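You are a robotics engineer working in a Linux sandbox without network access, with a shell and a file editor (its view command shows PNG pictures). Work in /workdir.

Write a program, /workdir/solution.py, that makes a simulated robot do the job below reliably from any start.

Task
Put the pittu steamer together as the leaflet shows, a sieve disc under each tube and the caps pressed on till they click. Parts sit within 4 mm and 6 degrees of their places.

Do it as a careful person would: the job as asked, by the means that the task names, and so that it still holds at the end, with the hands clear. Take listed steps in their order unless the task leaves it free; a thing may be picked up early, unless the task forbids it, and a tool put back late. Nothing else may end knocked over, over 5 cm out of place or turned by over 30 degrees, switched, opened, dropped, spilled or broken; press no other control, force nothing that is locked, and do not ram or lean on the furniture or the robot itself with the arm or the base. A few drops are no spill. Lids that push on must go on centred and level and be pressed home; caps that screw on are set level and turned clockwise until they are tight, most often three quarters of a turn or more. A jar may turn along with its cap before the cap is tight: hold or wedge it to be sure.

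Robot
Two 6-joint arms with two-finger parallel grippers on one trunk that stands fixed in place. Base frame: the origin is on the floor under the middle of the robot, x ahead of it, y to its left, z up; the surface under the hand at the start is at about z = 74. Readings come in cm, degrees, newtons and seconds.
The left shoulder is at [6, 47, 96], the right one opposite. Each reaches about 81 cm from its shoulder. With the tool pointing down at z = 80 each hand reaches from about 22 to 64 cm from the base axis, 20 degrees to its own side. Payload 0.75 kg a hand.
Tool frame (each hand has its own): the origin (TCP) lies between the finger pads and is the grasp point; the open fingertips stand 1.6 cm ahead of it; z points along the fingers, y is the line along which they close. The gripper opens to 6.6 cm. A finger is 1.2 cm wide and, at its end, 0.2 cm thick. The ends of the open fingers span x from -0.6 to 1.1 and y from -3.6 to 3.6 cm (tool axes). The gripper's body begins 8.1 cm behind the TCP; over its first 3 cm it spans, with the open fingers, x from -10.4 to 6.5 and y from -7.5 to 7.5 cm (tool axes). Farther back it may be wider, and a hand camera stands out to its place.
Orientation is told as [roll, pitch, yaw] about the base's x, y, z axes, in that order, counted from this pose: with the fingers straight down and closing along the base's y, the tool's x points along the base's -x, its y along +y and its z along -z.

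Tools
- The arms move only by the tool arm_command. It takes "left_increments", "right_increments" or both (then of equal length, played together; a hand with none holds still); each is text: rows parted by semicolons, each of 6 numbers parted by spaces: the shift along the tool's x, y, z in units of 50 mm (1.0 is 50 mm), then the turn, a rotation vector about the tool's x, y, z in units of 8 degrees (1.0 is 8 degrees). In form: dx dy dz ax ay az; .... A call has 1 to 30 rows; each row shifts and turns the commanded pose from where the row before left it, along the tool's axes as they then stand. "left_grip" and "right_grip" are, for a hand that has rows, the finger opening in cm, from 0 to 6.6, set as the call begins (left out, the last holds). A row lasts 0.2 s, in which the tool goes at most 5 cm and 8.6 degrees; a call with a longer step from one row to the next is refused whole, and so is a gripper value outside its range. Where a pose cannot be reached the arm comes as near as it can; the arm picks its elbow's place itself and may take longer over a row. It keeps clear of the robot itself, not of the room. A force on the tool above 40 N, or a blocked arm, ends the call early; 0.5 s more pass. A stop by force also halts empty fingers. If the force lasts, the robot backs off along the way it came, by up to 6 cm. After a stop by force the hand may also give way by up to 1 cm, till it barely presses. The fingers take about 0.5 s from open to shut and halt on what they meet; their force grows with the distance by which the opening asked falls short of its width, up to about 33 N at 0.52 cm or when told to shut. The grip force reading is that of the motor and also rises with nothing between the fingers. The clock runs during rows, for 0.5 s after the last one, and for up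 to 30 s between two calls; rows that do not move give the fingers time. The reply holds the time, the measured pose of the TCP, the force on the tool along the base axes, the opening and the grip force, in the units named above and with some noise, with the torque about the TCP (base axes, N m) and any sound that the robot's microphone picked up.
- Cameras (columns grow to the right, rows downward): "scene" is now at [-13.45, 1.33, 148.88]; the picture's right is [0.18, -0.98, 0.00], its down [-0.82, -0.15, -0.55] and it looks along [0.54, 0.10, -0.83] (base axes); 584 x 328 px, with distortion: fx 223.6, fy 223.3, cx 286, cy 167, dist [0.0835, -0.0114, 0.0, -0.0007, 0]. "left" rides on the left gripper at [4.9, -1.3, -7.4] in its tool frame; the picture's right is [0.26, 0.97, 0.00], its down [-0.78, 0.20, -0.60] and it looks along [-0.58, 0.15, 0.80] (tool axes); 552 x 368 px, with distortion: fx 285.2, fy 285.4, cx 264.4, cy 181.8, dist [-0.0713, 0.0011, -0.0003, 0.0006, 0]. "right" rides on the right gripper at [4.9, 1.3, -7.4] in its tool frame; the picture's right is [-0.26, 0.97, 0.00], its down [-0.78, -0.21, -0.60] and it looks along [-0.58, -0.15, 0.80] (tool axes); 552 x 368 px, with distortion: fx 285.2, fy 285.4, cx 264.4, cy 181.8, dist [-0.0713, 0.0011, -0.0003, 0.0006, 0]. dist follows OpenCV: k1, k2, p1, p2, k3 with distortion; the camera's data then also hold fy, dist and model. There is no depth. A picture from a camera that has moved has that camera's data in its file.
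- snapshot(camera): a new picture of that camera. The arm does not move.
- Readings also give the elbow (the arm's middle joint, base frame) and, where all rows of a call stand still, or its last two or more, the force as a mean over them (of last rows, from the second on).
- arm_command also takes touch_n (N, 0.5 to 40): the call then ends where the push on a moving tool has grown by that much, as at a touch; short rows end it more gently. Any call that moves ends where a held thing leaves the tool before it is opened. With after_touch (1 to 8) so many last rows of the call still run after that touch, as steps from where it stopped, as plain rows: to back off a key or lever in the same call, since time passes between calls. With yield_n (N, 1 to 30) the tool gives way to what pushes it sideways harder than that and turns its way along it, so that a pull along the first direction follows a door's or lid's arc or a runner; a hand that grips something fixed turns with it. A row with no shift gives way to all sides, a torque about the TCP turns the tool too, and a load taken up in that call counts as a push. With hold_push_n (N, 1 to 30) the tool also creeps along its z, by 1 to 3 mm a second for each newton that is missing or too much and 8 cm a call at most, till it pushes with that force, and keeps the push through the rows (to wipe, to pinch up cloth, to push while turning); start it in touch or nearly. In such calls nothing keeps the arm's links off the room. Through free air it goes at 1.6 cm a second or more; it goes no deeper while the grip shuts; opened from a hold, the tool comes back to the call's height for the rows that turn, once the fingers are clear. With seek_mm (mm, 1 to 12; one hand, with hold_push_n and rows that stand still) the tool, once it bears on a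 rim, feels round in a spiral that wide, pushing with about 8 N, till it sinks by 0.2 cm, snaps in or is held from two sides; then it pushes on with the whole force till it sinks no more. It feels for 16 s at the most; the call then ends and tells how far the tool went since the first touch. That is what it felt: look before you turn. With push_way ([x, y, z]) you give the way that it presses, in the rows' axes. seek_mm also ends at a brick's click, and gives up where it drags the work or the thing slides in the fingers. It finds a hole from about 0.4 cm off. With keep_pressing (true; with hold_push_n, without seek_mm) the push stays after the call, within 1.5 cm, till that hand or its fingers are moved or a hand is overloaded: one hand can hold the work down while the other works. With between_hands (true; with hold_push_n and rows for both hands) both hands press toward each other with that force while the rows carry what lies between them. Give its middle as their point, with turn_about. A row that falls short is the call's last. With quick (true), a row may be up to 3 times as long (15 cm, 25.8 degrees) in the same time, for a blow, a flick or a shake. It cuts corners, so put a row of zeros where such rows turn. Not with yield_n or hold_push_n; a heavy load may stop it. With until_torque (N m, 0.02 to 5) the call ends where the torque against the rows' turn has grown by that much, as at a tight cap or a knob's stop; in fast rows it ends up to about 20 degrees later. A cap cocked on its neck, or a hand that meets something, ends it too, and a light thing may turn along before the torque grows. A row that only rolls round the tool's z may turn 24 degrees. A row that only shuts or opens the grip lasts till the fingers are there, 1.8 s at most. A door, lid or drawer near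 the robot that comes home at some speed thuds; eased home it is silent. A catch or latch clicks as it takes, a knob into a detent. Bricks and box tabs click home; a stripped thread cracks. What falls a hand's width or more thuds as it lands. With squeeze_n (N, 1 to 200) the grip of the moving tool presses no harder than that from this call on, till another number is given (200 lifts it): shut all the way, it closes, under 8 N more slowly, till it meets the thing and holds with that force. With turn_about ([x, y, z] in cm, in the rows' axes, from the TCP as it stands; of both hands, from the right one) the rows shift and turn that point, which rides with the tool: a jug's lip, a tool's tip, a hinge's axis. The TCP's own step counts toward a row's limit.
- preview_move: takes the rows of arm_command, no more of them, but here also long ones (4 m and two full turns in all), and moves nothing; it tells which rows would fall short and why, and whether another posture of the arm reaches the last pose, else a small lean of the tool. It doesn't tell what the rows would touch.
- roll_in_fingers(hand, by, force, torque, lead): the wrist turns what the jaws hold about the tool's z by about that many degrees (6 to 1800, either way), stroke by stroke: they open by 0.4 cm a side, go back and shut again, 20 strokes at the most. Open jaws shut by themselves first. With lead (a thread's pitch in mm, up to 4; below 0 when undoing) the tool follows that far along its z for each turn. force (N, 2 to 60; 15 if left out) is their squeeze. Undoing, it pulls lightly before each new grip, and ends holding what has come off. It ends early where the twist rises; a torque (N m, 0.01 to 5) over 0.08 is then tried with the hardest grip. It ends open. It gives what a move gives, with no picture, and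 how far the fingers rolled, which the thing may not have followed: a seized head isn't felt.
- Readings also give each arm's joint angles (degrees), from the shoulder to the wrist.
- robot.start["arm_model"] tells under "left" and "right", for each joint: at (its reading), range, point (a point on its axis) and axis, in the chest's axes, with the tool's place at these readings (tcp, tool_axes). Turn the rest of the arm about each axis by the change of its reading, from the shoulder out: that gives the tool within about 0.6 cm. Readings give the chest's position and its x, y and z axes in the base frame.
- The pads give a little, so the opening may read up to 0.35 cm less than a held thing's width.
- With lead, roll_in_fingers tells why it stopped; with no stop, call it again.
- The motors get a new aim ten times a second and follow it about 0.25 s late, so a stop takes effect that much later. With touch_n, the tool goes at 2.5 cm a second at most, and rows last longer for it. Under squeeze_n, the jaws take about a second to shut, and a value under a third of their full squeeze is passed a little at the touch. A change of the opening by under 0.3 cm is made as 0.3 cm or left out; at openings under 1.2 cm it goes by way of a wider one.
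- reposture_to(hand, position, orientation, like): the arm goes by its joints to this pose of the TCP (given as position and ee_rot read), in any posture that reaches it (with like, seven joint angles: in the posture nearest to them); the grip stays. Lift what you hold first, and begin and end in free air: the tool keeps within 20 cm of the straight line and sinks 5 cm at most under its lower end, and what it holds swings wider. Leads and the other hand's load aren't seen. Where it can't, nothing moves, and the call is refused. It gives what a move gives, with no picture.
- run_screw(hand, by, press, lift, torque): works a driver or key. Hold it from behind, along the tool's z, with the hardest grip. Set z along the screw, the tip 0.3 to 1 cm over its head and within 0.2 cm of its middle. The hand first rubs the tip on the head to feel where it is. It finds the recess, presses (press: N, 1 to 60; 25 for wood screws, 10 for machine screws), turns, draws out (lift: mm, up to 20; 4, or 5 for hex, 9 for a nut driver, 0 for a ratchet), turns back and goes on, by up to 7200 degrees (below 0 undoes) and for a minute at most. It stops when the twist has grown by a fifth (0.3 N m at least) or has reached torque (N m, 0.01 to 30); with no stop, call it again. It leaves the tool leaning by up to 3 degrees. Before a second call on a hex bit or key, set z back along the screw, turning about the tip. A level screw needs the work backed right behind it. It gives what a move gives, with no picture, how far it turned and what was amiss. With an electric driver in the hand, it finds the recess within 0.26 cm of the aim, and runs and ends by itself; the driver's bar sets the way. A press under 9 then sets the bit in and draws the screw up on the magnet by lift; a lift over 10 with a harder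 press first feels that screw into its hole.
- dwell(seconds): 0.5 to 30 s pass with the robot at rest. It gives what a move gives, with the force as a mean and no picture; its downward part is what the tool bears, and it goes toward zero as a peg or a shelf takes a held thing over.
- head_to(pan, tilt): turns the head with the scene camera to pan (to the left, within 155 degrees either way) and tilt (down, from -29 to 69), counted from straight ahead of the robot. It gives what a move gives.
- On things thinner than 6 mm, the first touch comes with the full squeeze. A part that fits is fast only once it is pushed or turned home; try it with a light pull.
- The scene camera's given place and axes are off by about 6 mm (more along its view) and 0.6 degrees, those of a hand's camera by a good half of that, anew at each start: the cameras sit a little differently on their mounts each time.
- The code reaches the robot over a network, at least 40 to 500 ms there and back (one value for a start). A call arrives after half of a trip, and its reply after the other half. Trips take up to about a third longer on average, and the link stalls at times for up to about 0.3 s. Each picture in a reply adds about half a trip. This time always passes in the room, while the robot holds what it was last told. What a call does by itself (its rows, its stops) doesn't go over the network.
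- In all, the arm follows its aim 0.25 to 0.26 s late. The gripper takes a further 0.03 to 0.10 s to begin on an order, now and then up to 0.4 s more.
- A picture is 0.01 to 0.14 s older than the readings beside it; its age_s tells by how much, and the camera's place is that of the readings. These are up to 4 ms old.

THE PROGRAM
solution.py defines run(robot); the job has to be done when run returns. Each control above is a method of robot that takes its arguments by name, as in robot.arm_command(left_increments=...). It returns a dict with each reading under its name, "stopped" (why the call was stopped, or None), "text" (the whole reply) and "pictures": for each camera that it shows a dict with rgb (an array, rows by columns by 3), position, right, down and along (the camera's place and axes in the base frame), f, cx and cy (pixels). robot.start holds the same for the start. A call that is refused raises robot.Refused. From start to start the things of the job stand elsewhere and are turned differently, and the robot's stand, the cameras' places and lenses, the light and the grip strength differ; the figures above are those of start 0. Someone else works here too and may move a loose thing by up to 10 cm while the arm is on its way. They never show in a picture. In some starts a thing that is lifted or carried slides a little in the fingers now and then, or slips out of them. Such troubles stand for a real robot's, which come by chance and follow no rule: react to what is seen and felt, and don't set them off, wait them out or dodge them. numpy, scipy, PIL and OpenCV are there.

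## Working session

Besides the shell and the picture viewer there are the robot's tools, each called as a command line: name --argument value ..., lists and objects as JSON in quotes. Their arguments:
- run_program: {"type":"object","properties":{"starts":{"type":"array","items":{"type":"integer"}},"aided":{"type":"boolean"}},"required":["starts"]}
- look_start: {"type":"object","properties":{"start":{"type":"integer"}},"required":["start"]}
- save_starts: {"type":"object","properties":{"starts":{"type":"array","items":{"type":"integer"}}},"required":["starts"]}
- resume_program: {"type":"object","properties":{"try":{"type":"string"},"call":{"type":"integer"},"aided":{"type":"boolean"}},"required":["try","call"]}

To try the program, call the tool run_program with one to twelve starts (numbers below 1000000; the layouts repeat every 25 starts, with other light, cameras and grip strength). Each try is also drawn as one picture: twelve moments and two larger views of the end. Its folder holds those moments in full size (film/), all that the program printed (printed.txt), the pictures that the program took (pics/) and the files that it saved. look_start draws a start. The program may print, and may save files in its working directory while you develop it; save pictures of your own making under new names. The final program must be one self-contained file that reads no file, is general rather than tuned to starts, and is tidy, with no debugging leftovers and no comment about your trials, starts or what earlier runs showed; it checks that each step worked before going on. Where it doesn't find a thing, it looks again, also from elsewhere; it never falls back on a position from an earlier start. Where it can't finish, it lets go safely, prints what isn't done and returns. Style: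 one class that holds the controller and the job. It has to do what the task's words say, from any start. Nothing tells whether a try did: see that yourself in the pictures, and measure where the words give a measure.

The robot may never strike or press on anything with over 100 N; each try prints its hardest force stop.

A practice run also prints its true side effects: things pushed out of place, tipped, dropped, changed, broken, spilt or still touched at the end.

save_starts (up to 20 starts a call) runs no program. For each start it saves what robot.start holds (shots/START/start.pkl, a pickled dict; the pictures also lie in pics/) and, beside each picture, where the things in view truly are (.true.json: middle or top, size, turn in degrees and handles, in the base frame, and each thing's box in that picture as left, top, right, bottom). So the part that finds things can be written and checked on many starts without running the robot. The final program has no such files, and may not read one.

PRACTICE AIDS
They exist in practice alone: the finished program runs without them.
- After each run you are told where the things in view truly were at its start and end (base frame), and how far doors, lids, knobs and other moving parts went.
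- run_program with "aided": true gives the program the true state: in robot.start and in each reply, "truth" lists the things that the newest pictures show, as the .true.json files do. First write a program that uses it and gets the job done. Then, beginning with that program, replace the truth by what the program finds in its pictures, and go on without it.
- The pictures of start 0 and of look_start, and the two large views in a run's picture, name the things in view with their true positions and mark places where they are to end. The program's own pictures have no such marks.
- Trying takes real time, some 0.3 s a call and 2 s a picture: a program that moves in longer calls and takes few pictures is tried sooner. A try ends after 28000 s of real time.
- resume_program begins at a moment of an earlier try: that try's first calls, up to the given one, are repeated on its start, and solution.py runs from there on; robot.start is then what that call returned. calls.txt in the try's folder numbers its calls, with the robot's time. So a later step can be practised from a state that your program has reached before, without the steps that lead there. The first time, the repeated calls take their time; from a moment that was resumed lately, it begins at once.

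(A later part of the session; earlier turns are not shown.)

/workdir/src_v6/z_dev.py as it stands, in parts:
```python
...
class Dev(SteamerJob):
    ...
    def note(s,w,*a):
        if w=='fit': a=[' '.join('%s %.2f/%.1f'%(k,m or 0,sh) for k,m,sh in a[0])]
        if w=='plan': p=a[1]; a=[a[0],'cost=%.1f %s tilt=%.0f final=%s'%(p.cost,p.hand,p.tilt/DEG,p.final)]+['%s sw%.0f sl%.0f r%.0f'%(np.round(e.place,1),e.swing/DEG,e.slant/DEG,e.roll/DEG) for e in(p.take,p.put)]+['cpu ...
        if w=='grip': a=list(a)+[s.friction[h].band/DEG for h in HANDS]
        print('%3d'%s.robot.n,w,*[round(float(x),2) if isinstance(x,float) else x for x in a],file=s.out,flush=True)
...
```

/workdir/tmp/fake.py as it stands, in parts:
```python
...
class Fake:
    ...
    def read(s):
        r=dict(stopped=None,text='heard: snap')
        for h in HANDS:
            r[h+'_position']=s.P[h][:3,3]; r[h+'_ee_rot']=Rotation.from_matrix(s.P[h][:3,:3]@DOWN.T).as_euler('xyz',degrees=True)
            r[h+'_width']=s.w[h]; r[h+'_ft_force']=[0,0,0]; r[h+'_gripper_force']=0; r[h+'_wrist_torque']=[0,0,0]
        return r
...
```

```bash
cd /workdir && sed -n 900,1270p solution.py
```

```text
        friction.lag, friction.band = state[:6], np.clip(state[6:], 0.4 * STICTION, 1.8 * STICTION)

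    def play(self, hand, joints, leads, grip=None, contact=False):
        """Runs through joint readings, the command leading each by what friction or a push needs."""
        start, friction = self.q[hand], self.friction[hand]
        command, rows = forward(hand, start + friction.lag), []
        pace = 0.4 if self.held(hand) else 0.97  # of the longest row; parts are carried gently
        for q, lead in zip([*joints, joints[-1]], [*leads, leads[-1]]):
            step = np.linalg.inv(command) @ forward(hand, q + lead)
            shift, spin = step[:3, 3] / 5, rotvec(step[:3, :3])
            count = 1 + int(max(np.linalg.norm(shift), np.linalg.norm(spin) / (8 * DEG)) / pace)
            shift = np.linalg.solve(sum(turn(spin * n / count) for n in range(count)), shift)
            rows += [" ".join(f"{value:.6f}" for value in (*shift, *spin / count / (8 * DEG)))] * count
            command = command @ step
        for chunk in np.array_split(rows, (len(rows) + 29) // 30):
            order = {hand + "_increments": "; ".join(chunk)} | ({} if grip is None else {hand + "_grip": grip})
            try:
                self.take_reading(self.robot.arm_command(**order))
            except self.robot.Refused as refusal:
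                raise RuntimeError(f"the {hand} arm refused a move") from refusal
            if self.reading["stopped"] or "out of reach" in self.reading["text"]:
                friction.lag = np.zeros(6)
                raise RuntimeError(f"the {hand} arm was stopped: {self.reading['stopped'] or 'out of reach'}")
        friction.lag = joints[-1] + leads[-1] - self.q[hand]
        if not contact:
            self.learn_friction(hand, self.q[hand] - start, leads[-1])

    def follow(self, hand, poses, **options):
        friction = self.friction[hand]
        joints, leads = [self.q[hand]], [friction.lag]
        for pose in poses:
            joints.append(self.joints_for(hand, pose))
            leads.append(np.clip(leads[-1] + (joints[-1] - joints[-2]) * friction.band / (0.1 * DEG),
                                 -friction.band, friction.band))
        self.play(hand, joints[1:], leads[1:], **options)

    def move(self, hand, pose, **options):
        self.follow(hand, self.route(hand, self.pose(hand), pose), **options)

    def creep(self, hand, pose, point=PINCH, **options):
        """A short, exact move of a point of the tool frame; friction is taken up before it starts."""
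        start, friction = self.q[hand], self.friction[hand]
        goal = self.joints_for(hand, pose)
        wanted, q = apply(forward(hand, goal), point), goal.copy()
        q[3:] = np.where(abs(goal - start)[3:] < 0.5 * DEG, start[3:], goal[3:])
        for _ in range(2):
            q[:3] += np.linalg.solve(jacobian(hand, q, point)[:, :3], wanted - apply(forward(hand, q), point))
        change = np.where(abs(q - start) < 0.05 * DEG, 0, q - start)
        lead = friction.band * np.sign(change)
        count = int(np.clip(3 + abs(change).max() / DEG, 4, 12))
        joints = [start] * 2 + [start + change * (1 - t ** 1.7) for t in np.linspace(1, 0, count + 1)[1:]]
        self.play(hand, joints, [(friction.lag + lead) / 2] + [lead] * (count + 1), **options)

    def push(self, hand, force, point):
        """Adds a straight downward force at a point of the tool frame, without moving it."""
        q, lag = self.q[hand], self.friction[hand].lag
        more = jacobian(hand, q, point).T @ (0, 0, -force) / STIFFNESS
        self.play(hand, [q] * 6, [lag + more * min(n / 4, 1) for n in range(1, 7)], contact=True)

    def miss(self, hand, pose, point=PINCH):
        return apply(self.pose(hand), point) - apply(pose, point)

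    def set_grip(self, hand, opening):
        self.play(hand, [self.q[hand]], [self.friction[hand].lag], opening, contact=True)
        return self.reading[hand + "_width"]

    # ------------------------------------------------------------ keeping clear

    def columns(self, without=(), extra=()):
        """The table and the parts that stand on it, as upright columns (x, y, radius, top)."""
        found = [(0, 0, 500, TABLE - 0.3), PLATFORM, *extra]
        for part in self.parts:
            standing = part.base is not None and not part.sought and part.parent not in HANDS
            if standing and not any(part is other for other in without):
                pose = self.pose(part)
                for x, y, bottom, top, radius, _ in part.shape.solids:
                    for z in np.linspace(top, bottom, 5 if part.kind in FALLEN else 1):
                        centre = apply(pose, np.array([x, y, z]))
                        found.append((*centre[:2], radius, centre[2] + radius * np.sin(slant_of(pose))))
        return np.array(found)

    def held(self, hand):
        return next((part for part in self.parts if part.parent == hand), None)

    def room(self, hand, pose, points, columns, margin=0.0):
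        """Clearance of the hand and forearm at a pose; -inf where the arm cannot take it."""
        q = self.joints_for(hand, pose)
        if not within_limits(q, margin):
            return -np.inf
        points = np.vstack([apply(pose, points), forearm_points(hand, q)])
        return min(clearance(points, columns),
                   map_coordinates(self.clutter, (points - GRID[0]).T, order=1, mode="nearest").min())

    def leaned(self, hand, pose):
        """The pose, leaned about the fingertips as far as the arm needs to reach it."""
        across = rot_z(bearing(hand, pose[:3, 3])) @ (0, -1, 0)
        for lean in sorted(np.arange(-40, 70, 2) * DEG, key=abs):
            result = nudge(np.r_[0, 0, 0, lean * across], pose[:3, 3]) @ pose
            q = self.joints_for(hand, result)
            if within_limits(q) and (not lean or abs(q[3]) < 90 * DEG):
                return result
        return pose

    def route(self, hand, start, end):
        return [self.leaned(hand, pose) for pose in sweep(hand, start, end)]

    def outside(self, hand, opening=0):
        """Points on the outside of a hand and of what it holds, tool frame."""
        points, part = hand_points(hand, max(self.reading[hand + "_width"], opening)), self.held(hand)
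        if part is None:
            return points
        rings = [ring(part.shape.radius, 24), ring(part.shape.radius / 2, 8)]
        if part.kind in FALLEN:
            rings = [ring(radius, 12) + (0, 0, z) for _, _, *ends, radius, _ in part.shape.solids for z in ends]
        return np.vstack([points, apply(np.linalg.inv(self.pose(hand)) @ self.pose(part), np.vstack(rings))])

    def travel(self, hand, goal, **options):
        """Up, across and down to a pose, keeping clear of things. A held part is carried low."""
        start, columns, points = self.pose(hand), self.columns(), self.outside(hand, options.get("grip", 0))
        floor = (min if self.held(hand) else max)(start[2, 3], goal[2, 3])
        ends = [(end[:3, 3], self.room(hand, self.leaned(hand, end), points, columns) - 0.5) for end in (start, goal)]

        def at(pose, height, reach=99):
            offset = pose[:2, 3] - SHOULDER[hand][:2]
            return frame((*(unit(offset) * min(reach - np.linalg.norm(offset), 0)), height - pose[2, 3])) @ pose

        def shortfall(pose):
            wanted = min(2.5, *(room + 0.4 * np.linalg.norm((pose[:3, 3] - end)[:2]) for end, room in ends))
            return min(wanted - self.room(hand, self.leaned(hand, pose), points, columns), 20)

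        def clear_height(pose):
            heights = floor + np.arange(0, 32, 1.5)
            return next((z for z in heights if shortfall(at(pose, z)) <= 0), heights[-1])

        routes = []
        for reach in (99, 50, 44, 38, 30):
            corners = [start, at(start, floor, reach), at(goal, floor, reach), goal]
            if reach < 99 and all(abs(at(end, 0) - at(end, 0, reach)).max() < 1 for end in (start, goal)):
                continue
            track = [start] + [pose for a, b in zip(corners, corners[1:]) if abs(at(a, 0) - at(b, 0)).max() > 1e-3
                               for pose in sweep(hand, at(a, floor), at(b, floor))] + [goal]
            way = np.r_[0, np.linalg.norm(np.diff([pose[:2, 3] for pose in track], axis=0), axis=1).cumsum()]
            heights = np.r_[start[2, 3], [clear_height(pose) for pose in track[1:-1]], goal[2, 3]]
            heights = (heights - 1.5 * np.maximum(abs(way - way[:, None]) - 2.5, 0)).max(1)
            track = [at(pose, z) for pose, z in zip(track, heights)]
            worst = max(0, *map(shortfall, track))
            lean = max(np.linalg.norm(rotvec(pose[:3, :3].T @ self.leaned(hand, pose)[:3, :3])) for pose in track)
            routes.append((way[-1] + 3 * heights.max() + 30 * worst + lean / DEG, worst, track))
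            if heights.max() < max(start[2, 3], goal[2, 3]) + 3 and not worst and not lean:
                break
        _, worst, track = min(routes, key=lambda route: route[0])
        if worst > 2:
            raise RuntimeError(f"the {hand} hand found no clear way")
        if track[0][2, 3] > start[2, 3] + 0.5:
            self.move(hand, track[0], **options)
        self.follow(hand, [self.leaned(hand, pose) for pose in track[1:]], **options)
        if track[-1][2, 3] > goal[2, 3] + 0.5:
            self.move(hand, goal, **options)

    def sight_of(self, hand, pose, points):
        """Share of the points that a hand's camera would see with the tool at this pose."""
        now, self.q[hand] = self.q[hand], self.joints_for(hand, pose)
        camera = self.camera_pose(hand)
        shown = lookup(self.view.clear, project(self.view.lens, camera, points)) & ~self.covered(points, camera[:3, 3])
        self.q[hand] = now
        return shown.mean()

    # ------------------------------------------------------------ planning

    def first_tilt(self, hand, kind, place):
        """Number of the least tilt with which a hand reaches a part at this place."""
        for n, tilt in enumerate(TILTS):
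            pose = grasp_pose(kind, place, bearing(hand, place), tilt)
            if all(within_reach(self.joints_for(hand, raised(pose, up)), 1.0) for up in (0, HANDLING[kind].depth + 1)):
                return n
        return len(TILTS)

    def stance_costs(self, hand, kind, place, tilt, columns, swings=SWINGS, slant=0.0, roll=0.0):
        """What speaks against holding a part at this place with this tilt, for each swing of the tool."""
        costs, points = [], hand_points(hand, HANDLING[kind].gap)
        for swing in swings:
            pose = grasp_pose(kind, place, bearing(hand, place) + swing, tilt, slant, roll)
            room = self.room(hand, pose, points, columns, 1.0)
            if room > 0.2:
                room = min(room, self.room(hand, raised(pose, HANDLING[kind].depth + 1), points, columns, 1.0),
                           self.room(hand, self.leaned(hand, backed(pose, 6)), points, columns))
            costs.append(abs(swing) / (30 * DEG) + 2 * max(2 - room, 0) ** 2 if room > 0.2 else np.inf)
        return np.array(costs)

    def take_cost(self, kind, place, columns, hands=HANDS):
        """What speaks against the best way to take a part from this place."""
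        best = np.inf
        for hand in hands:
            for tilt in TILTS[self.first_tilt(hand, kind, place):]:
                if tilt / (10 * DEG) < best:
                    best = min(best, tilt / (10 * DEG) + self.stance_costs(hand, kind, place, tilt, columns).min())
        return best

    def plan_carry(self, hand, part, source, target, columns, there=None):
        """Cheapest way for one hand to take a part from source to target: onto the table or, given the
        columns there, into its seat."""
        best, kind, final = NO_PLAN, part.kind, there is not None
        for tilt in TILTS[max(self.first_tilt(hand, kind, place) for place in (source, target)):]:
            cost = tilt / (10 * DEG) + final * max(tilt / DEG - HANDLING[kind].tilt, 0) / 2
            if cost > best.cost:
                break
            take = self.stance_costs(hand, kind, source, tilt, columns)
            if cost + take.min() < best.cost:
                costs = cost + take[:, None] + self.stance_costs(hand, kind, target, tilt, there if final else columns)
                if final and part is self.lid:  # one socket should end nearest to the shoulder
                    socket = np.arctan2(*self.pose(part)[1::-1, 0]) - bearing(hand, source)
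                    costs += 1 + np.cos(3 * (socket + SWINGS - SWINGS[:, None]))
                i, k = np.unravel_index(costs.argmin(), costs.shape)
                if costs[i, k] < best.cost:
                    best = SimpleNamespace(cost=costs[i, k], part=part, hand=hand, tilt=tilt, final=final,
                                           take=stop(source, SWINGS[i]), put=stop(target, SWINGS[k]))
        return best

    def free_spots(self, part, keep=()):
        """Places on the table where a part could stand, each with the room left round it; none is near
        the parts to keep."""
        columns, found = self.columns([part], [(*self.place(p)[:2], 10, 99) for p in keep])[1:], []
        for cell in 2 * np.argwhere(self.leeway[::2, ::2] > part.shape.radius + 2):
            spot = GRID[0] + (*cell, 0)
            found.append((spot, clearance(spot[None] - (0, 0, 50), columns) - part.shape.radius))
        return [(spot, room) for spot, room in found if room > 1.5]

    def steamer(self, tall, shift=(0, 0)):
        """The steamer with its lid and valve on (and its tubes, if tall), as columns."""
        centre = self.place(self.pot)[:2] + shift
        return [(*centre, 9.2, TABLE + 7), (*centre, 8.8, TABLE + 9.1), (*centre, 1.1, TABLE + 15.2),
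                (*centre, 7.9, TABLE + (24 if tall else 11.3))]

    def plan_relay(self, part, target=None, there=None, keep=()):
        """Cheapest way to set a part down where a hand can take it on to the target (if None, to the
        far side of the steamer)."""
        source, kind, options = self.place(part), part.kind, []
        columns = later = self.columns([part])
        if part is not self.lid:
            later = self.columns([part], self.steamer(kind in ("tube", "cap") and target is None))
        if target is None:
            centre, there = self.place(self.pot) + (0, 0, HANDLING[kind].seat), columns[:2]
            target = centre + 3 * unit(min((centre - at for at in SHOULDER.values()), key=np.linalg.norm))
        final = {hand: self.first_tilt(hand, kind, target) for hand in HANDS}
        first = {hand: self.first_tilt(hand, kind, source) for hand in HANDS}
        takes = {hand: self.take_cost(kind, source, columns, [hand]) for hand in HANDS}
        for spot, room in self.free_spots(part, keep):
            tilts = {hand: self.first_tilt(hand, kind, spot) for hand in HANDS}
            second, builder = min((max(final[hand], tilts[hand]), hand) for hand in HANDS)
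            crowding = max(4.5 - room, 0) + np.linalg.norm(spot - source) / 40 + second - min(final.values())
            for hand in HANDS:
                if max(first[hand], tilts[hand], second) < len(TILTS) and np.linalg.norm(spot - source) > 4:
                    bound = crowding + max(takes[hand], tilts[hand] / 2) + second / 2
                    options.append((bound, crowding, spot, hand, builder))
        best = NO_PLAN
        for bound, crowding, spot, hand, builder in sorted(options, key=lambda option: option[0])[:150]:
            if bound + 0.5 >= best.cost:
                break
            plan = self.plan_carry(hand, part, source, spot, columns)
            if plan.cost + crowding < best.cost:
                plan.cost += crowding + self.plan_carry(builder, part, spot, target, later, there).cost
                best = min(best, plan, key=lambda p: p.cost)
        return best

    def loose(self, kind=None):
        """The parts, or those of one kind, that stand ready to be put on."""
        return [part for part in self.parts[1:] if (kind or part.name) == part.kind and not part.lost and not part.seat]

    def plan_righting(self, part):
        """Cheapest way to stand a fallen part up or, failing that, to lay it where there is room for that."""
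        kind, source, columns, best = part.kind, self.place(part), self.columns([part]), NO_PLAN
        axis, lying = self.pose(part)[:3, 2], slant_of(self.pose(part))
        spots = sorted((max(9 - room, 0) + np.linalg.norm(spot - source) / 8, room, tuple(spot))
                       for spot, room in self.free_spots(part) if spot[0] % 4 == spot[1] % 4 == 0)[:25]
        for hand, way, lean in product(HANDS, (1, -1), np.arange(-60, 61, 5) * DEG):
            swing = np.angle(way * (axis[0] + 1j * axis[1]) / np.exp(1j * bearing(hand, source)))
            tilt, swings = lean + way * lying, SWINGS[abs(SWINGS - swing) < 120 * DEG]
            if abs(swing) > 130 * DEG:
                continue
            take, roll = min((self.stance_costs(hand, kind, source, tilt, columns, [swing], way * lying, roll)[0]
                              + abs(roll) / (10 * DEG) + abs(lean) / (30 * DEG), roll) for roll in ROLLS)
            for (crowding, room, spot), slant in product(spots, [*np.multiply(HANDLING[kind].slants, DEG), lying]):
                place = spot + np.array([0, 0, resting(part.shape, slant) + 0.3])
                end_lean, still_lying = abs(tilt - way * slant), slant == lying
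                cost = take + crowding + end_lean / (30 * DEG) + 3 * np.sin(slant) + 30 * still_lying
                if cost >= best.cost or end_lean > 76 * DEG or (still_lying and room < 4):
                    continue
                tilts = [tilt, way * (lying - 40 * DEG)] if still_lying else [tilt]
                costs = cost + sum(self.stance_costs(hand, kind, place, t, columns, swings, way * slant) for t in tilts)
                if costs.min() < best.cost:
                    best = SimpleNamespace(cost=costs.min(), part=part, hand=hand, tilt=tilt, final=False,
                                           take=stop(source, swing, way * lying, roll),
                                           put=stop(place, swings[costs.argmin()], way * slant))
        return best

    def plan_clearing(self, wanted):
        """Cheapest way to move a neighbour that hems in one of the wanted parts."""
        plans = [NO_PLAN]
        for part in wanted:
            place = self.place(part)
            near = [other for other in self.loose() if other is not part and other is not self.lid
                    and np.linalg.norm(self.place(other) - place) < (22 if other.kind == "tube" else 13)]
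            now, alone = (self.take_cost(part.kind, place, self.columns([part, *gone])) for gone in ([], near))
            for other in near if alone < now - 2 else []:
                rest = min(self.take_cost(part.kind, place, self.columns([part, other])),
                           alone + 20 + np.linalg.norm(self.place(other) - place) - 15 * (other.kind == "tube"))
                if rest < min(now - 1, *(plan.cost for plan in plans)):
                    plans.append(self.plan_relay(other, keep=wanted))
                    plans[-1].cost += rest + 2
        return min(plans, key=lambda plan: plan.cost)

    def plan_step(self, kind, parent, target):
        """The next carry that brings a part of this kind to, or nearer to, the target."""
        parts = [part for part in self.loose(kind) if part.parent] or self.loose(kind)  # first any left in a seat
        there = self.columns([parent, *self.loose(kind)])
        plans = [NO_PLAN] + [self.plan_carry(hand, part, self.place(part), target,
                                             there if part.parent else self.columns([part]), there)
                             for part in parts for hand in HANDS]
        needed = min(self.first_tilt(hand, kind, target) for hand in HANDS)
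        fair = 4 + max(3 * needed - 0.6 * HANDLING[kind].tilt, 0) + 6 * (kind == "lid")
        if min(plan.cost for plan in plans) > fair:
            for part in parts:
                plans.append(self.plan_relay(part, target, there))
                plans[-1].cost += 1
        if min(plan.cost for plan in plans) > fair + 6:
            plans.append(self.plan_clearing(parts))
        return min(plans, key=lambda plan: plan.cost)

    def plan_ahead(self):
        """A carry that fetches a part which the tubes on the steamer would cut off."""
        for part in self.loose():
            now, later = (self.take_cost(part.kind, self.place(part), self.columns(self.loose(), self.steamer(tall)))
                          for tall in (False, True))
            if later > max(7, now + 2):
                plan = self.plan_relay(part)
                return plan if plan.cost < 16 else min(plan, self.plan_clearing([part]), key=lambda p: p.cost)
        return NO_PLAN

    def plan_slide(self, hand):
        """How to shift the held steamer so that no part is cut off behind it."""
        parts = [part for part in self.loose() if part.parent is None]
        bare, others = self.columns(self.parts), self.columns([p for p in self.parts if p.parent or p is self.pot])[1:]

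        def trouble(part, shift):
            columns = np.vstack([bare, np.add(self.steamer(False, shift), (0, 0, 0.7, 0.5))])
            return max(min(self.take_cost(part.kind, self.place(part), columns), 40) - floors[id(part)], 0)

        floors = {id(part): self.take_cost(part.kind, self.place(part), bare) + 1.5 for part in parts}
        parts.sort(key=lambda part: -trouble(part, (0, 0)))
        least, best = sum(trouble(part, (0, 0)) for part in parts), None
        for shift in np.vstack([ring(distance, 18) for distance in (4.4, 6, 8, 10, 12, 14)]):
            way = self.place(self.pot) + np.linspace(0.2, 1, 5)[:, None] * shift
            lean = min(self.first_tilt(builder, "tube", way[-1] + (0, 0, 9.4)) for builder in HANDS)
            cost = 2 + np.linalg.norm(shift) / 3 + lean / 2
            if (clearance(way - (0, 0, 50), others) < 10.3 or lookup(self.leeway, (way[-1] - GRID[0])[1::-1]) < 9.5
                    or self.room(hand, frame(shift) @ self.pose(hand), self.outside(hand), bare) < 1):
                continue
            for part in parts:
                cost += trouble(part, shift[:2]) if cost < least else 0
            if cost < least:
                least, best = cost, shift
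        return best

    # ------------------------------------------------------------ finding everything

    def station(self, hand, bearing_, reach, height, swing=0):
        """An upright tool pose; the bearing counts from straight ahead toward the robot's middle."""
        heading = SIDE[hand] * bearing_ * DEG
        return frame(SHOULDER[hand] * (1, 1, 0) + rot_z(heading) @ (reach, 0, height),
                     tool_axes(heading + SIDE[hand] * swing * DEG, 0))
```

```bash
cd /workdir && sed -n 1270,1661p solution.py
```

```text
    def park(self, hand):
        if np.linalg.norm(self.place(hand) - self.station(hand, *PARK)[:3, 3]) > 5:
            self.travel(hand, self.station(hand, *PARK))

    def make_way_for(self, hand):
        self.park(HANDS[hand == "left"])

    def map_table(self, views):
        """How far the table is bare round each cell, and how near foreign things are to each point
        above it, from where the pictures show wood. Wide things are taken to be tall."""
        size = GRID[1][:2]
        cells = GRID[0] + np.argwhere(np.ones((*size, 1)))
        votes, levels = np.zeros(len(cells)), np.ones((3, len(cells)), bool)
        for view, camera in views:
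            pixels = project(view.lens, camera, cells)
            weight = lookup(view.clear, pixels) * ~self.covered(cells + (0, 0, 0.1), camera[:3, 3])
            votes += weight * (lookup(view.wood, pixels) - 0.55) / np.linalg.norm(cells - camera[:3, 3], axis=1) ** 2
            for level in (1, 2):
                levels[level] &= ~lookup(view.wood, project(view.lens, camera, cells + (0, 0, 2 * level)))
        known = np.array([(*self.place(part)[:2], part.shape.radius) for part in self.parts if not part.lost])
        ours = (np.hypot(cells[:, :1] - known[:, 0], cells[:, 1:2] - known[:, 1]) < known[:, 2] + 1.5).any(1)
        bare = ((votes > 0) | ours).reshape(size).astype(np.uint8)
        bare = np.maximum(bare, ~cv2.dilate(cv2.erode(1 - bare, np.ones((2, 2))), np.ones((5, 5))) & 1)
        table = np.uint8(cells[:, 0] > 60).reshape(size)
        cv2.fillConvexPoly(table, cv2.convexHull(cv2.findNonZero(cv2.erode(bare, np.ones((5, 5))))), 1)
        low, high = (known[:, :2] - known[:, 2:]).min(0), (known[:, :2] + known[:, 2:]).max(0)
        foreign = (table > bare) & ((votes < 0) & (cells[:, 0] > 25) & (cells[:, 1] < high[1] + 4)).reshape(size)
        bare &= ((cells[:, :2] > low - 2) & (cells[:, :2] < high + 2)).all(1).reshape(size)
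        tops = np.clip(3 * distance_transform_edt(foreign), 2.5 * np.cumprod(levels, 0).sum(0).reshape(size), 27)
        self.clutter = distance_transform_edt(np.arange(GRID[1][2]) >= (tops * foreign)[..., None]) - 1
        self.leeway = distance_transform_edt(np.pad(bare, 1))[1:-1, 1:-1]

    def prepare(self):
        """Parks both hands; the fingers in their pictures tell how the cameras sit."""
        for hand in HANDS:
            pictures = [self.robot.start["pictures"][hand]]
            for pose in (raised(self.pose(hand), max(PARK[2] - self.place(hand)[2], 0)), self.station(hand, *PARK)):
                self.move(hand, pose, grip=OPEN)
                pictures.append(self.robot.snapshot(camera=hand)["pictures"][hand])
            self.mount[hand] = fit_mount(hand, pictures, self.reading[hand + "_width"])
        self.take_reading(self.robot.head_to(pan=8, tilt=48))

    def survey(self, shift):
        """Looks over the whole table with all cameras, from stations shifted by so much."""
        if self.pot.lost:
            self.look("scene")
        views = []
        for hand in HANDS:
            self.make_way_for(hand)
            for station in STATIONS[hand]:
                self.travel(hand, self.station(hand, *np.add(station, shift)), grip=OPEN)
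                views.append((self.look(hand), self.camera_pose(hand)))
        if not self.pot.lost and self.lid.seat is None:
            self.map_table(views)

    def looks_at(self, place, above):
        """Looks at a place from one side after another, with the fingers so far above everything."""
        hand = min(HANDS, key=lambda h: np.linalg.norm(place - SHOULDER[h]))
        reach, heading = np.linalg.norm((place - SHOULDER[hand])[:2]), SIDE[hand] * bearing(hand, place) / DEG
        height = max(self.columns()[:, 3].max() + above, 98)
        self.make_way_for(hand)
        for aside, short, swing in ((0, 7, 0), (-12, 0, 30), (12, 0, -30), (0, 15, 0)):
            self.travel(hand, self.station(hand, heading + aside, np.clip(reach - short, 24, 56), height, swing),
                        grip=OPEN)
            yield self.look(hand)

    def find_lost(self):
        """Looks for the parts whose places are not known, unless that has been done in vain."""
        wanted = [part for part in self.parts if part.lost and not part.sought]
        for part in wanted:
            if part.lost and part.base is not None:
                for _ in self.looks_at(self.place(part), 6):
                    if not part.lost:
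                        break
        for _ in range(2 if self.lid.seat else 3):
            if any(part.lost for part in wanted):
                self.survey(next(self.shifts))
        for part in wanted:
            part.sought = part.lost

    # ------------------------------------------------------------ handling a part

    def grips(self, hand, part):
        least, most = HANDLING[part.kind].widths
        return least < self.reading[hand + "_width"] < most

    def pick(self, plan):
        hand, part, kind, take = plan.hand, plan.part, plan.part.kind, plan.take
        how = HANDLING[kind]

        def aim():
            heading = bearing(hand, self.place(part)) + take.swing
            if kind in FALLEN:
                heading = np.arctan2(*self.pose(part)[1::-1, 2] * np.sign(take.slant))
            place = apply(self.pose(part), np.array([0, 0, how.tip])) - (0, 0, how.tip)
            return grasp_pose(kind, place, heading, plan.tilt, take.slant, take.roll)

        self.make_way_for(hand)
        self.travel(hand, backed(aim(), 6), grip=max(how.gap, 4.4))
        for distance in (6, 1.5):
            if distance < 6:
                self.move(hand, backed(aim(), distance), grip=how.gap)
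            if kind in FALLEN:
                self.loosen(part, (0.2, 0, 0, 8))
            self.look(hand)
            part.lost |= not part.seen and kind not in FALLEN
            if part.lost or part.kind != kind or np.linalg.norm(self.place(part) - take.place) > 1.5:
                raise RuntimeError(f"the {kind} is not where it was")
        for _ in range(3):
            self.creep(hand, aim())
            if np.linalg.norm(self.miss(hand, aim())) < 0.2:
                break
        self.set_grip(hand, 0)
        if not self.grips(hand, part):
            self.set_grip(hand, how.gap)
            part.lost = True
            raise RuntimeError(f"the fingers missed the {kind}")
        pose, closing = self.pose(part), self.pose(hand)[:3, 1]
        pose[:3, 3] += closing * (closing @ (self.place(hand) - pose[:3, 3] - (0, 0, how.tip)))
        self.attach(part, hand, pose, (0.1, 0.1, 2, 2), how.tip + 0.5, kind)
        self.move(hand, raised(self.pose(hand), 2.5))
        self.watch(hand)

    def watch(self, hand):
        """Measures how the held part sits in the fingers; it may have slid."""
        part = self.held(hand)
        for spread in ((0.02, 0.4, 1, 0), (0.3, 0.8, 8, 5)):
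            if not self.grips(hand, part):
                break
            self.loosen(part, spread)
            self.look(hand)
            if part.seen or part.kind in FALLEN:
                return
        raise RuntimeError(f"the {part.kind} has slipped")

    def aim_held(self, plan, place):
        """Tool pose that brings the held part to this place, upright or slanted as planned."""
        grip = np.linalg.inv(self.pose(plan.hand)) @ self.pose(plan.part)
        wanted = rot_z(bearing(plan.hand, place) + plan.put.swing) @ rot_y(plan.put.slant)
        axes = wanted @ tool_axes(plan.put.roll, plan.tilt)
        return frame(place, turn(np.cross(axes @ grip[:3, 2], wanted[:, 2])) @ axes) @ frame(-grip[:3, 3])

    def foot(self, hand):
        return apply(np.linalg.inv(self.pose(hand)), self.place(self.held(hand)))

    def leave(self, part, parent, height, sigma):
        """Notes that a part is out of the fingers, and should now stand below them at this height."""
        pose = self.pose(part)
        self.attach(part, parent, frame((*pose[:2, 3], height), rot_z(np.arctan2(pose[1, 0], pose[0, 0]))), sigma)

    def release(self, hand, parent, height):
        """Lets the held part go, draws back and looks at it. How a fallen part settles has to be seen anew."""
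        part = self.held(hand)
        unsettled = part.kind in FALLEN
        self.set_grip(hand, HANDLING[part.kind].gap)
        sigma = (0.2, 0.03, 0.2, 2) if parent is None else (0.4, 0.3, 4, 2) if part is self.lid else (0.08, 0.05, 1, 2)
        self.leave(part, parent, height, sigma)
        part.lost = unsettled
        self.move(hand, backed(self.pose(hand), 4.5))
        self.look(hand)

    def set_down(self, plan, parent=None, watched=True):
        hand, place = plan.hand, plan.put.place
        self.travel(hand, self.aim_held(plan, place + (0, 0, 2)))
        if watched:
            self.watch(hand)
        for _ in range(2):
            self.creep(hand, self.aim_held(plan, place), self.foot(hand), contact=True)
            if self.place(plan.part)[2] < place[2] + 0.2:
                break
        self.release(hand, parent, TABLE if parent is None else place[2])

    def sight_seat(self, plan, parent, seat):
        """Measures the seat from a pose nearby where the held part does not hide it."""
        hand, how = plan.hand, HANDLING[plan.part.kind]
        target, columns, points = apply(self.pose(parent), seat), self.columns(), self.outside(hand)
        mouth = target + ring(how.mouth, 24) + (0, 0, how.depth + 0.1)
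        axes, poses = rot_z(bearing(hand, target) + plan.put.swing), []
        for offset in box((0, -3, -6, -9, -12, -16), (0, -6.5, 6.5, -11, 11), (2.5, 6)):
            pose = self.aim_held(plan, target + (0, 0, how.depth) + axes @ offset)
            if self.room(hand, pose, points, columns) > 0.5:
                detour = np.linalg.norm(offset) / (20 * how.mouth + 15)
                poses.append((detour - min(self.sight_of(hand, pose, mouth), 0.85), pose))
        for _, pose in sorted(poses, key=lambda entry: entry[0])[:3]:
            self.travel(hand, pose)
            self.loosen(self.pot, (0.15, 0.03, 0, 0))
            if parent is not self.pot:
                self.loosen(parent, (0.05, 0.02, 0.3, 1.5))
            self.watch(hand)
            if parent.seen:
                return
        if self.lid.seat and not self.lid.seen:  # the whole steamer may have been moved
            self.loosen(self.pot, (4, 0, 0, 0))
            self.loosen(self.lid, (0, 0, 0, 10))
        raise RuntimeError(f"the {parent.kind} is not where it was")

    def insert(self, plan, parent, seat):
        """Lowers the held part into its seat; where it comes down on the rim, it is lifted and aimed anew."""
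        hand, part, how, key = plan.hand, plan.part, HANDLING[plan.part.kind], seat
        seat = np.array(seat)

        def aim(height):
            return self.aim_held(plan, apply(self.pose(parent), seat) + (0, 0, height))

        def lower(height, **options):
            self.creep(hand, aim(height), self.foot(hand), **options)
            return self.miss(hand, aim(height), self.foot(hand))

        def sinks(height):
            return any(lower(height - deeper, contact=True)[2] < 0.28 + deeper for deeper in (0, 0.15, 0.3))

        self.clicked = False
        for attempt in range(6):
            if attempt % 2 == 0:
                self.sight_seat(plan, parent, seat)
                self.travel(hand, aim(how.depth + 2.5))
            self.move(hand, aim(how.depth + 1.5))
            lower(how.depth + 0.7)
            self.watch(hand)
            miss = self.miss(hand, aim(how.depth + 0.5), self.foot(hand))
            for _ in range(4):
                if np.hypot(*miss[:2]) > 0.09 or miss[2] > 0.4:
                    miss = lower(how.depth + 0.5)
            if sinks(how.depth - 0.5) and sinks(0.05):
                break
            self.move(hand, aim(how.depth + 1.5))
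        else:
            raise RuntimeError(f"the {part.kind} does not go in")
        if part.kind == "cap":
            self.press(hand)
        if part.kind in ("lid", "valve"):
            self.slide(hand, aim(0), parent)
        self.release(hand, parent, apply(self.pose(parent), seat)[2])
        found = np.linalg.inv(self.pose(parent) @ frame(seat)) @ self.pose(part)
        askew = part is self.lid and (not part.seen or slant_of(found) > 3 * DEG or found[2, 3] > 0.35)
        if askew:
            self.loosen(self.pot, (1.5, 0, 0, 0))
        if askew or (part.missed and not self.clicked):
            self.loosen(part, (0.4, 0.4, 5, 5))
            raise RuntimeError(f"the {part.kind} does not sit in its place")
        if part is self.lid:
            self.centre(part)
        part.seat = key

    def slide(self, hand, start, parent):
        """Slides the steamer aside by its held lid or valve, where a part is cut off behind it. The hand
        bears down lightly, and more where it is found to rise."""
        shift, pot, sink = self.plan_slide(hand), self.pose(self.pot), 0.1
        if shift is None:
            return
        try:
            for stage in np.array_split(np.linspace(0, 1, 30)[:, None] * (shift + 0.8 * unit(shift)), 6):
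                self.follow(hand, [frame(step - (0, 0, sink)) @ start for step in stage], contact=True)
                sink += max(self.miss(hand, start)[2], 0)
        finally:
            pot[:2, 3] += (self.place(self.held(hand)) - self.place(parent))[:2]
            self.attach(self.pot, None, pot, (0.5, 0.03, 0.2, 0))
            self.loosen(self.lid, (0, 0, 0, 4))

    def press(self, hand):
        """Presses the held cap down, harder step by step, until it clicks."""
        for force in (12, 18, 24, 29, 33):
            if not self.clicked:
                self.push(hand, force - self.reading[hand + "_ft_force"][2], self.foot(hand))
        q = self.q[hand]
        self.play(hand, [q] * 3, [self.friction[hand].lag * t for t in (0.7, 0.4, 0.1)], contact=True)
        if not self.clicked:
            raise RuntimeError("the cap did not click")

    def recover(self, plan, support, parent, seat):
        """After a mishap, a part still held is put back on its support, or else on a free spot. One that
        has slipped out has fallen into its seat, if that was right below, or is lost."""
        hand, part, take = plan.hand, plan.part, plan.take
        rest = (0, 0, resting(part.shape, take.slant))
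        spots = sorted(self.free_spots(part), key=lambda entry: np.linalg.norm(entry[0] - take.place) - 3 * entry[1])
        ends = [] if support and support.lost else [(take.place, support)] * 2
        ends += [(spot + rest, None) for spot, _ in spots[:20:5]]
        for attempt, (place, below) in enumerate(ends):
            if part.parent == hand and self.grips(hand, part):
                plan.put = stop(place, take.swing, take.slant, take.roll)
                with suppress(RuntimeError):
                    return self.set_down(plan, below, watched=not attempt)
        if part.parent == hand:
            under = apply(self.pose(parent), np.array(seat))
            caught = plan.final and np.hypot(*(under - self.place(part))[:2]) < 1.2
            self.leave(part, parent if caught else None, under[2] if caught else TABLE, (0.4, 0.4, 5, 5))
            part.lost = not caught
        for _ in range(2):
            with suppress(RuntimeError):
                return self.move(hand, backed(self.pose(hand), 5))

    # ------------------------------------------------------------ the job

    def carry(self, plan, parent, seat):
        support = plan.part.parent
        try:
            self.pick(plan)
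            if plan.final:
                self.insert(plan, parent, seat)
            else:
                self.set_down(plan)
        except RuntimeError as mishap:
            self.recover(plan, support, parent, seat)
            raise

    def seated(self, kind):
        return [part for part in self.parts if part.kind == kind and part.seat]

    def empty_seats(self):
        """The seats (kind, parent, place on it) that are still empty, in the leaflet's order, far ones first."""
        shoulder = min(SHOULDER.values(), key=lambda place: np.linalg.norm(self.place(self.pot) - place))
        seats = [("lid", self.pot, (0, 0, 8.0)), ("valve", self.lid, (0, 0, 4.8))]
        for group in ([("disc", self.lid, (*at, 1.18)) for at in SOCKETS],
                      [("tube", self.lid, (*at, 1.38)) for at in SOCKETS],
                      [("cap", tube, (0, 0, 11.3)) for tube in self.seated("tube")]):
            seats += sorted(group, key=lambda s: -np.linalg.norm(apply(self.pose(s[1]), np.array(s[2])) - shoulder))
        return [(kind, parent, seat) for kind, parent, seat in seats
                if not any(part.parent is parent and part.seat == seat for part in self.seated(kind))]

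    def next_plan(self, kind, parent, seat):
        """The next carry: fallen parts come first, then those that the tubes would cut off, then the seat."""
        lying = [part for part in self.parts if part.kind in FALLEN and not part.lost]
        plan = min([NO_PLAN, *map(self.plan_righting, lying)], key=lambda p: p.cost)
        if plan.cost == np.inf and kind == "tube" and not self.seated("tube") and self.fetches < 7:
            plan, self.fetches = self.plan_ahead(), self.fetches + 1
        if plan.cost == np.inf:
            plan = self.plan_step(kind, parent, apply(self.pose(parent), np.array(seat)))
        for part, other in product(lying, self.loose()):
            if plan.cost == np.inf and np.linalg.norm(self.place(other) - self.place(part)) < 14:
                plan = self.plan_relay(other, keep=lying)
        return plan

    def inspect(self):
        """Looks the steamer over from several sides; a part that is missed from two of them is lost."""
        misses = np.zeros(len(self.parts))
        for _ in self.looks_at(self.place(self.pot), 8):
            misses += [part.missed - 9 * part.seen for part in self.parts]
        for part, count in zip(self.parts[2:], misses[2:]):
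            if count >= 2:
                part.seat, part.lost = None, True

    def advance(self):
        """Makes the next carry; returns whether the steamer is complete."""
        self.find_lost()
        missing = [part for part in self.parts if part.lost]
        if not (self.pot.lost or self.lid.lost):
            if not self.empty_seats():
                self.inspect()
                return not self.empty_seats()
            kind, parent, seat = self.empty_seats()[0]
            plan = self.next_plan(kind, parent, seat)
            if plan.cost < np.inf:
                self.carry(plan, parent, seat)
                return False
            for part in self.loose(kind):
                part.lost = part.parent is None  # to be looked for anew
        for part in missing:
            part.sought = False
        if not missing and not self.seated("tube"):  # putting the top part on anew lets the hand slide the steamer
            (self.valve if self.valve.parent else self.lid).seat = None
        raise RuntimeError(f"a {missing[0].name} was not found" if missing else f"no hand can reach a {kind}")

    def assemble(self):
        """Goes on until the steamer is complete or the same trouble keeps coming back."""
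        self.prepare()
        troubles = []
        for _ in range(70):
            try:
                if self.advance():
                    return
            except RuntimeError as trouble:
                troubles.append((str(trouble), sum(bool(part.seat) for part in self.parts[3:])))
                if troubles.count(troubles[-1]) > 4:
                    raise
        raise RuntimeError("it took too many steps")

    def run(self):
        try:
            self.assemble()
            print("The steamer is put together.")
        except (RuntimeError, self.robot.Refused) as trouble:
            left = ", ".join(part.name for part in self.parts[1:] if not part.seat) or "nothing"
            print(f"Stopped, because {trouble}. Not in place: {left}.")
        for hand in HANDS:
            with suppress(RuntimeError):
                self.park(hand)


def run(robot):
    SteamerJob(robot).run()
```

```bash
cd /workdir && grep -n "mishap" src/*.py && cat src/z_dev.py && cat tmp/sum.sh tmp/sum2.sh
```

```text
src/d_job.py:290:        """After a mishap, a part still held is put back on its support, or else on a free spot. One that
src/d_job.py:322:        except RuntimeError as mishap:
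src/d_job.py:323:            self.note("MISHAP", str(mishap))


import pickle, copy, traceback, time
np.set_printoptions(precision=2, suppress=True, linewidth=200)
NAME={'steamer pot':'pot','steamer lid':'lid','valve weight':'valve','sieve disc':'disc','pittu tube':'tube','tube cap':'cap'}
LIFT=0; DROP=0; DROP_KINDS=['valve','valve','disc','disc','tube','tube','tube','cap','cap']
SteamerJob.note=lambda *a:None
class Spy:
    def __init__(s,r): s.r=r; s.start=r.start; s.Refused=r.Refused; s.n=0; s.truth=None; s.say=None
    def __getattr__(s,k):
        def f(**a):
            s.n+=1; o=getattr(s.r,k)(**a)
            if k=='snapshot':
                s.truth=o.get('truth'); s.pic={a:b for a,b in o['pictures'][a['camera']].items() if a!='rgb'}
            extra=[l for l in o['text'].split('\n') if not l.split(':')[0].startswith(('left_','right_','chest','head p')) and not l.startswith('t:') and l.strip() and 'joints allow' not in l and (k!='snapshot' or 'heard' in l)]
            if o.get('stopped') or extra: s.say('  REPLY',k,o.get('stopped'),' | '.join(extra)[:400],o.get('left_width'),o.get('right_width'))
            return o
        return f
class Dev(SteamerJob):
    def __init__(s,robot):
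        s.out=open('log.txt','w'); s.looks=[]; s.maps=[]; s.raw=[]; s.dropped=[]; s.drop_at=None
        s.rng=np.random.default_rng(int(abs(sum(robot.start['left_position'])*1000+robot.start['pictures']['scene']['f']*100))); s.drop_kind=s.rng.choice(DROP_KINDS)
        super().__init__(Spy(robot)); s.robot.say=s.note
    def note(s,w,*a):
        if w=='fit': a=[' '.join('%s %.2f/%.1f'%(k,m or 0,sh) for k,m,sh in a[0])]
        if w=='plan': p=a[1]; a=[a[0],'cost=%.1f %s tilt=%.0f final=%s'%(p.cost,p.hand,p.tilt/DEG,p.final)]+['%s sw%.0f sl%.0f r%.0f'%(np.round(e.place,1),e.swing/DEG,e.slant/DEG,e.roll/DEG) for e in(p.take,p.put)]+['cpu %.0f'%time.process_time()]
        if w=='grip': a=list(a)+[s.friction[h].band/DEG for h in HANDS]
        print('%3d'%s.robot.n,w,*[round(float(x),2) if isinstance(x,float) else x for x in a],file=s.out,flush=True)
    def play(s,hand,joints,leads,grip=None,contact=False):
        f=s.friction[hand]; r=dict(n=s.robot.n,hand=hand,q0=s.q[hand].copy(),lag0=f.lag.copy(),band=f.band.copy(),joints=np.array(joints),leads=np.array(leads),contact=contact,grip=grip,held=getattr(s.held(hand),'kind',None),F0=s.reading[hand+'_ft_force'],T0=s.reading[hand+'_wrist_torque'])
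        part=s.held(hand)
        if DROP and part is not None and not contact and part.kind==s.drop_kind and s.drop_at is not None:
            P=np.array([forward(hand,q)[:3,3] for q in [s.q[hand],*joints]]); way=np.linalg.norm(np.diff(P,axis=0),axis=1).cumsum()
            if way[-1]>s.drop_at:
                k=int(np.searchsorted(way,s.drop_at)); s.drop_at=None
                super().play(hand,joints[:k+1],leads[:k+1],grip,contact)
                s.note('DROP',part.kind,s.place(part),'from pot %.1f'%np.hypot(*(s.place(part)-s.place(s.pot))[:2]))
                s.set_grip(hand,min(6.6,s.reading[hand+'_width']+0.8)); s.robot.dwell(seconds=1); s.set_grip(hand,0); s.dropped.append(part)
                raise RuntimeError('dropped')
            s.drop_at-=way[-1]
        s.raw.append(r)
        super().play(hand,joints,leads,grip,contact)
        r.update(q1=s.q[hand].copy(),lag1=f.lag.copy(),F=s.reading[hand+'_ft_force'],T=s.reading[hand+'_wrist_torque'])
    def slide(s,hand,start,parent):
        if LIFT and s.held(hand) is s.lid and not s.dropped:
            s.dropped.append(1); d=ring(1.6,7)[s.rng.integers(7)]
            s.move(hand,raised(start,1.3),contact=True); s.move(hand,frame(d+(0,0,1.0))@start,contact=True); s.note('DROP askew',d); return
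        super().slide(hand,start,parent)
    def carry(s,plan,*a):
        s.drop_at=None
        if DROP and len(s.dropped)<DROP-(s.drop_kind=='tube') and plan.final and plan.part.kind==s.drop_kind:
            s.drop_at=s.rng.uniform(0.2,1.3)*(np.linalg.norm((plan.put.place-plan.take.place)[:2])+plan.put.place[2]-TABLE+14)
        return super().carry(plan,*a)
    def map_table(s,views):
        super().map_table(views); s.maps.append((len(s.looks),s.leeway.astype('f2'),s.clutter.astype('f2')))
    def look(s,camera,*a,**k):
        pre=pickle.dumps({k:v for k,v in vars(s).items() if k not in('out','looks','robot','reading','maps','clutter','leeway','raw','view','earlier_views','dropped','rng','shifts')})
        v=super().look(camera,*a,**k)
        s.looks.append(dict(n=s.robot.n,cam=camera,pre=pre,pic=s.robot.pic,truth=s.robot.truth,args=(a,k),reading={k:v for k,v in s.reading.items() if k not in('pictures','arm_model','truth')},post=[(p.kind,None if p.base is None else s.pose(p),p.lost,p.seen,p.seat,p.parent if p.parent in HANDS else None) for p in s.parts]))
        lost=[p.kind for p in s.parts if p.lost and p.base is not None]
        if lost: s.note('  LOST',lost)
        if s.robot.truth and not s.lid.lost:
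            T=[t for t in s.robot.truth if t['name'] in NAME]; o=[]
            for p in s.parts:
                c=[t for t in T if NAME[t['name']]==p.name]
                if p.base is None or not c or not(p.parent in HANDS or (p.parent is not None and p.seat is None) or p is s.pot or p.kind in FALLEN): continue
                P=s.pose(p); mid=apply(P,np.array([0,0,SHAPES[p.name].height/2+p.shape.solids[0][2]*(p.kind in FALLEN)])); t=min(c,key=lambda t:np.linalg.norm(mid-t['centre']))
                if np.linalg.norm(mid-t['centre'])<5: o.append('%s%s%s t%s/%.0f e%s'%(p.kind,'*' if p.parent in HANDS else '',t['centre'],t['tilt'],np.degrees(np.arccos(min(1,P[2,2]))),mid-t['centre']))
                if p.parent in HANDS: o.append('in%s'%s.foot(p.parent))
            odd=['%s%s t%s'%(NAME[t['name']],t['centre'],t['tilt']) for t in T if t['tilt']>8]
            s.note('  true',' '.join(o),*(['ODD']+odd if odd else []))
        return v
def run(robot):
    j=Dev(robot)
    try: j.run(); j.note('DONE' if all(p.seat for p in j.parts[1:]) else 'FAILED')
    except Exception: j.note('EXC',traceback.format_exc()); print(traceback.format_exc()[-150:])
    finally:
        pickle.dump(dict(looks=j.looks,maps=j.maps,raw=j.raw),open('looks.pkl','wb')); print('cpu %.0f'%time.process_time())
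#!/bin/sh
# sum.sh NNN : short summary of each run
for d in /workdir/runs/$1_start*; do
 echo "== $(basename $d) $(tail -1 $d/log.txt | cut -c1-100)"
 grep -E "MISHAP|REPLY|LOST|ODD|EXC|Error" $d/log.txt | grep -v "heard: snap" | cut -c1-${2:-200} | awk '{k=$2 $3 $4; if(k!=last) print; last=k}' | head -${3:-14}
done
#!/bin/sh
for d in /workdir/runs/$1_start*; do
 echo "== $(basename $d) $(tail -1 $d/log.txt | cut -c1-100)"
 grep -E "DROP|MISHAP|TROUBLE|REPLY|EXC|Error|plan fallen|grip fallen|inspect" $d/log.txt | grep -v "heard: snap\|dropped\|heard: thud\|inspect" | sed 's/arm_command //; s/final=False //; s/cpu .*//' | cut -c1-${2:-150} | awk '{k=$3 $4 $5; if(k!=last) print; last=k}' | head -${3:-14}
done
```

```bash
cd /workdir && python3 - <<'E'
p='src/d_job.py'; s=open(p).read()
s=s.replace('''        except RuntimeError as mishap:
            self.note("MISHAP", str(mishap))
''','''        except RuntimeError:
            self.note("MISHAP", __import__("sys").exc_info()[1])
''')
open(p,'w').write(s)
E
python3 final.py && cp solution.py final_v2.py && grep -n "except " solution.py && python3 -m pyflakes solution.py 2>&1 | head
```

```text
1661 lines; long: []
unused: ['__init__']
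dev words: []
918:            except self.robot.Refused as refusal:
1572:        except RuntimeError:
1641:            except RuntimeError as trouble:
1651:        except (RuntimeError, self.robot.Refused) as trouble:
python3.13: No module named pyflakes
```

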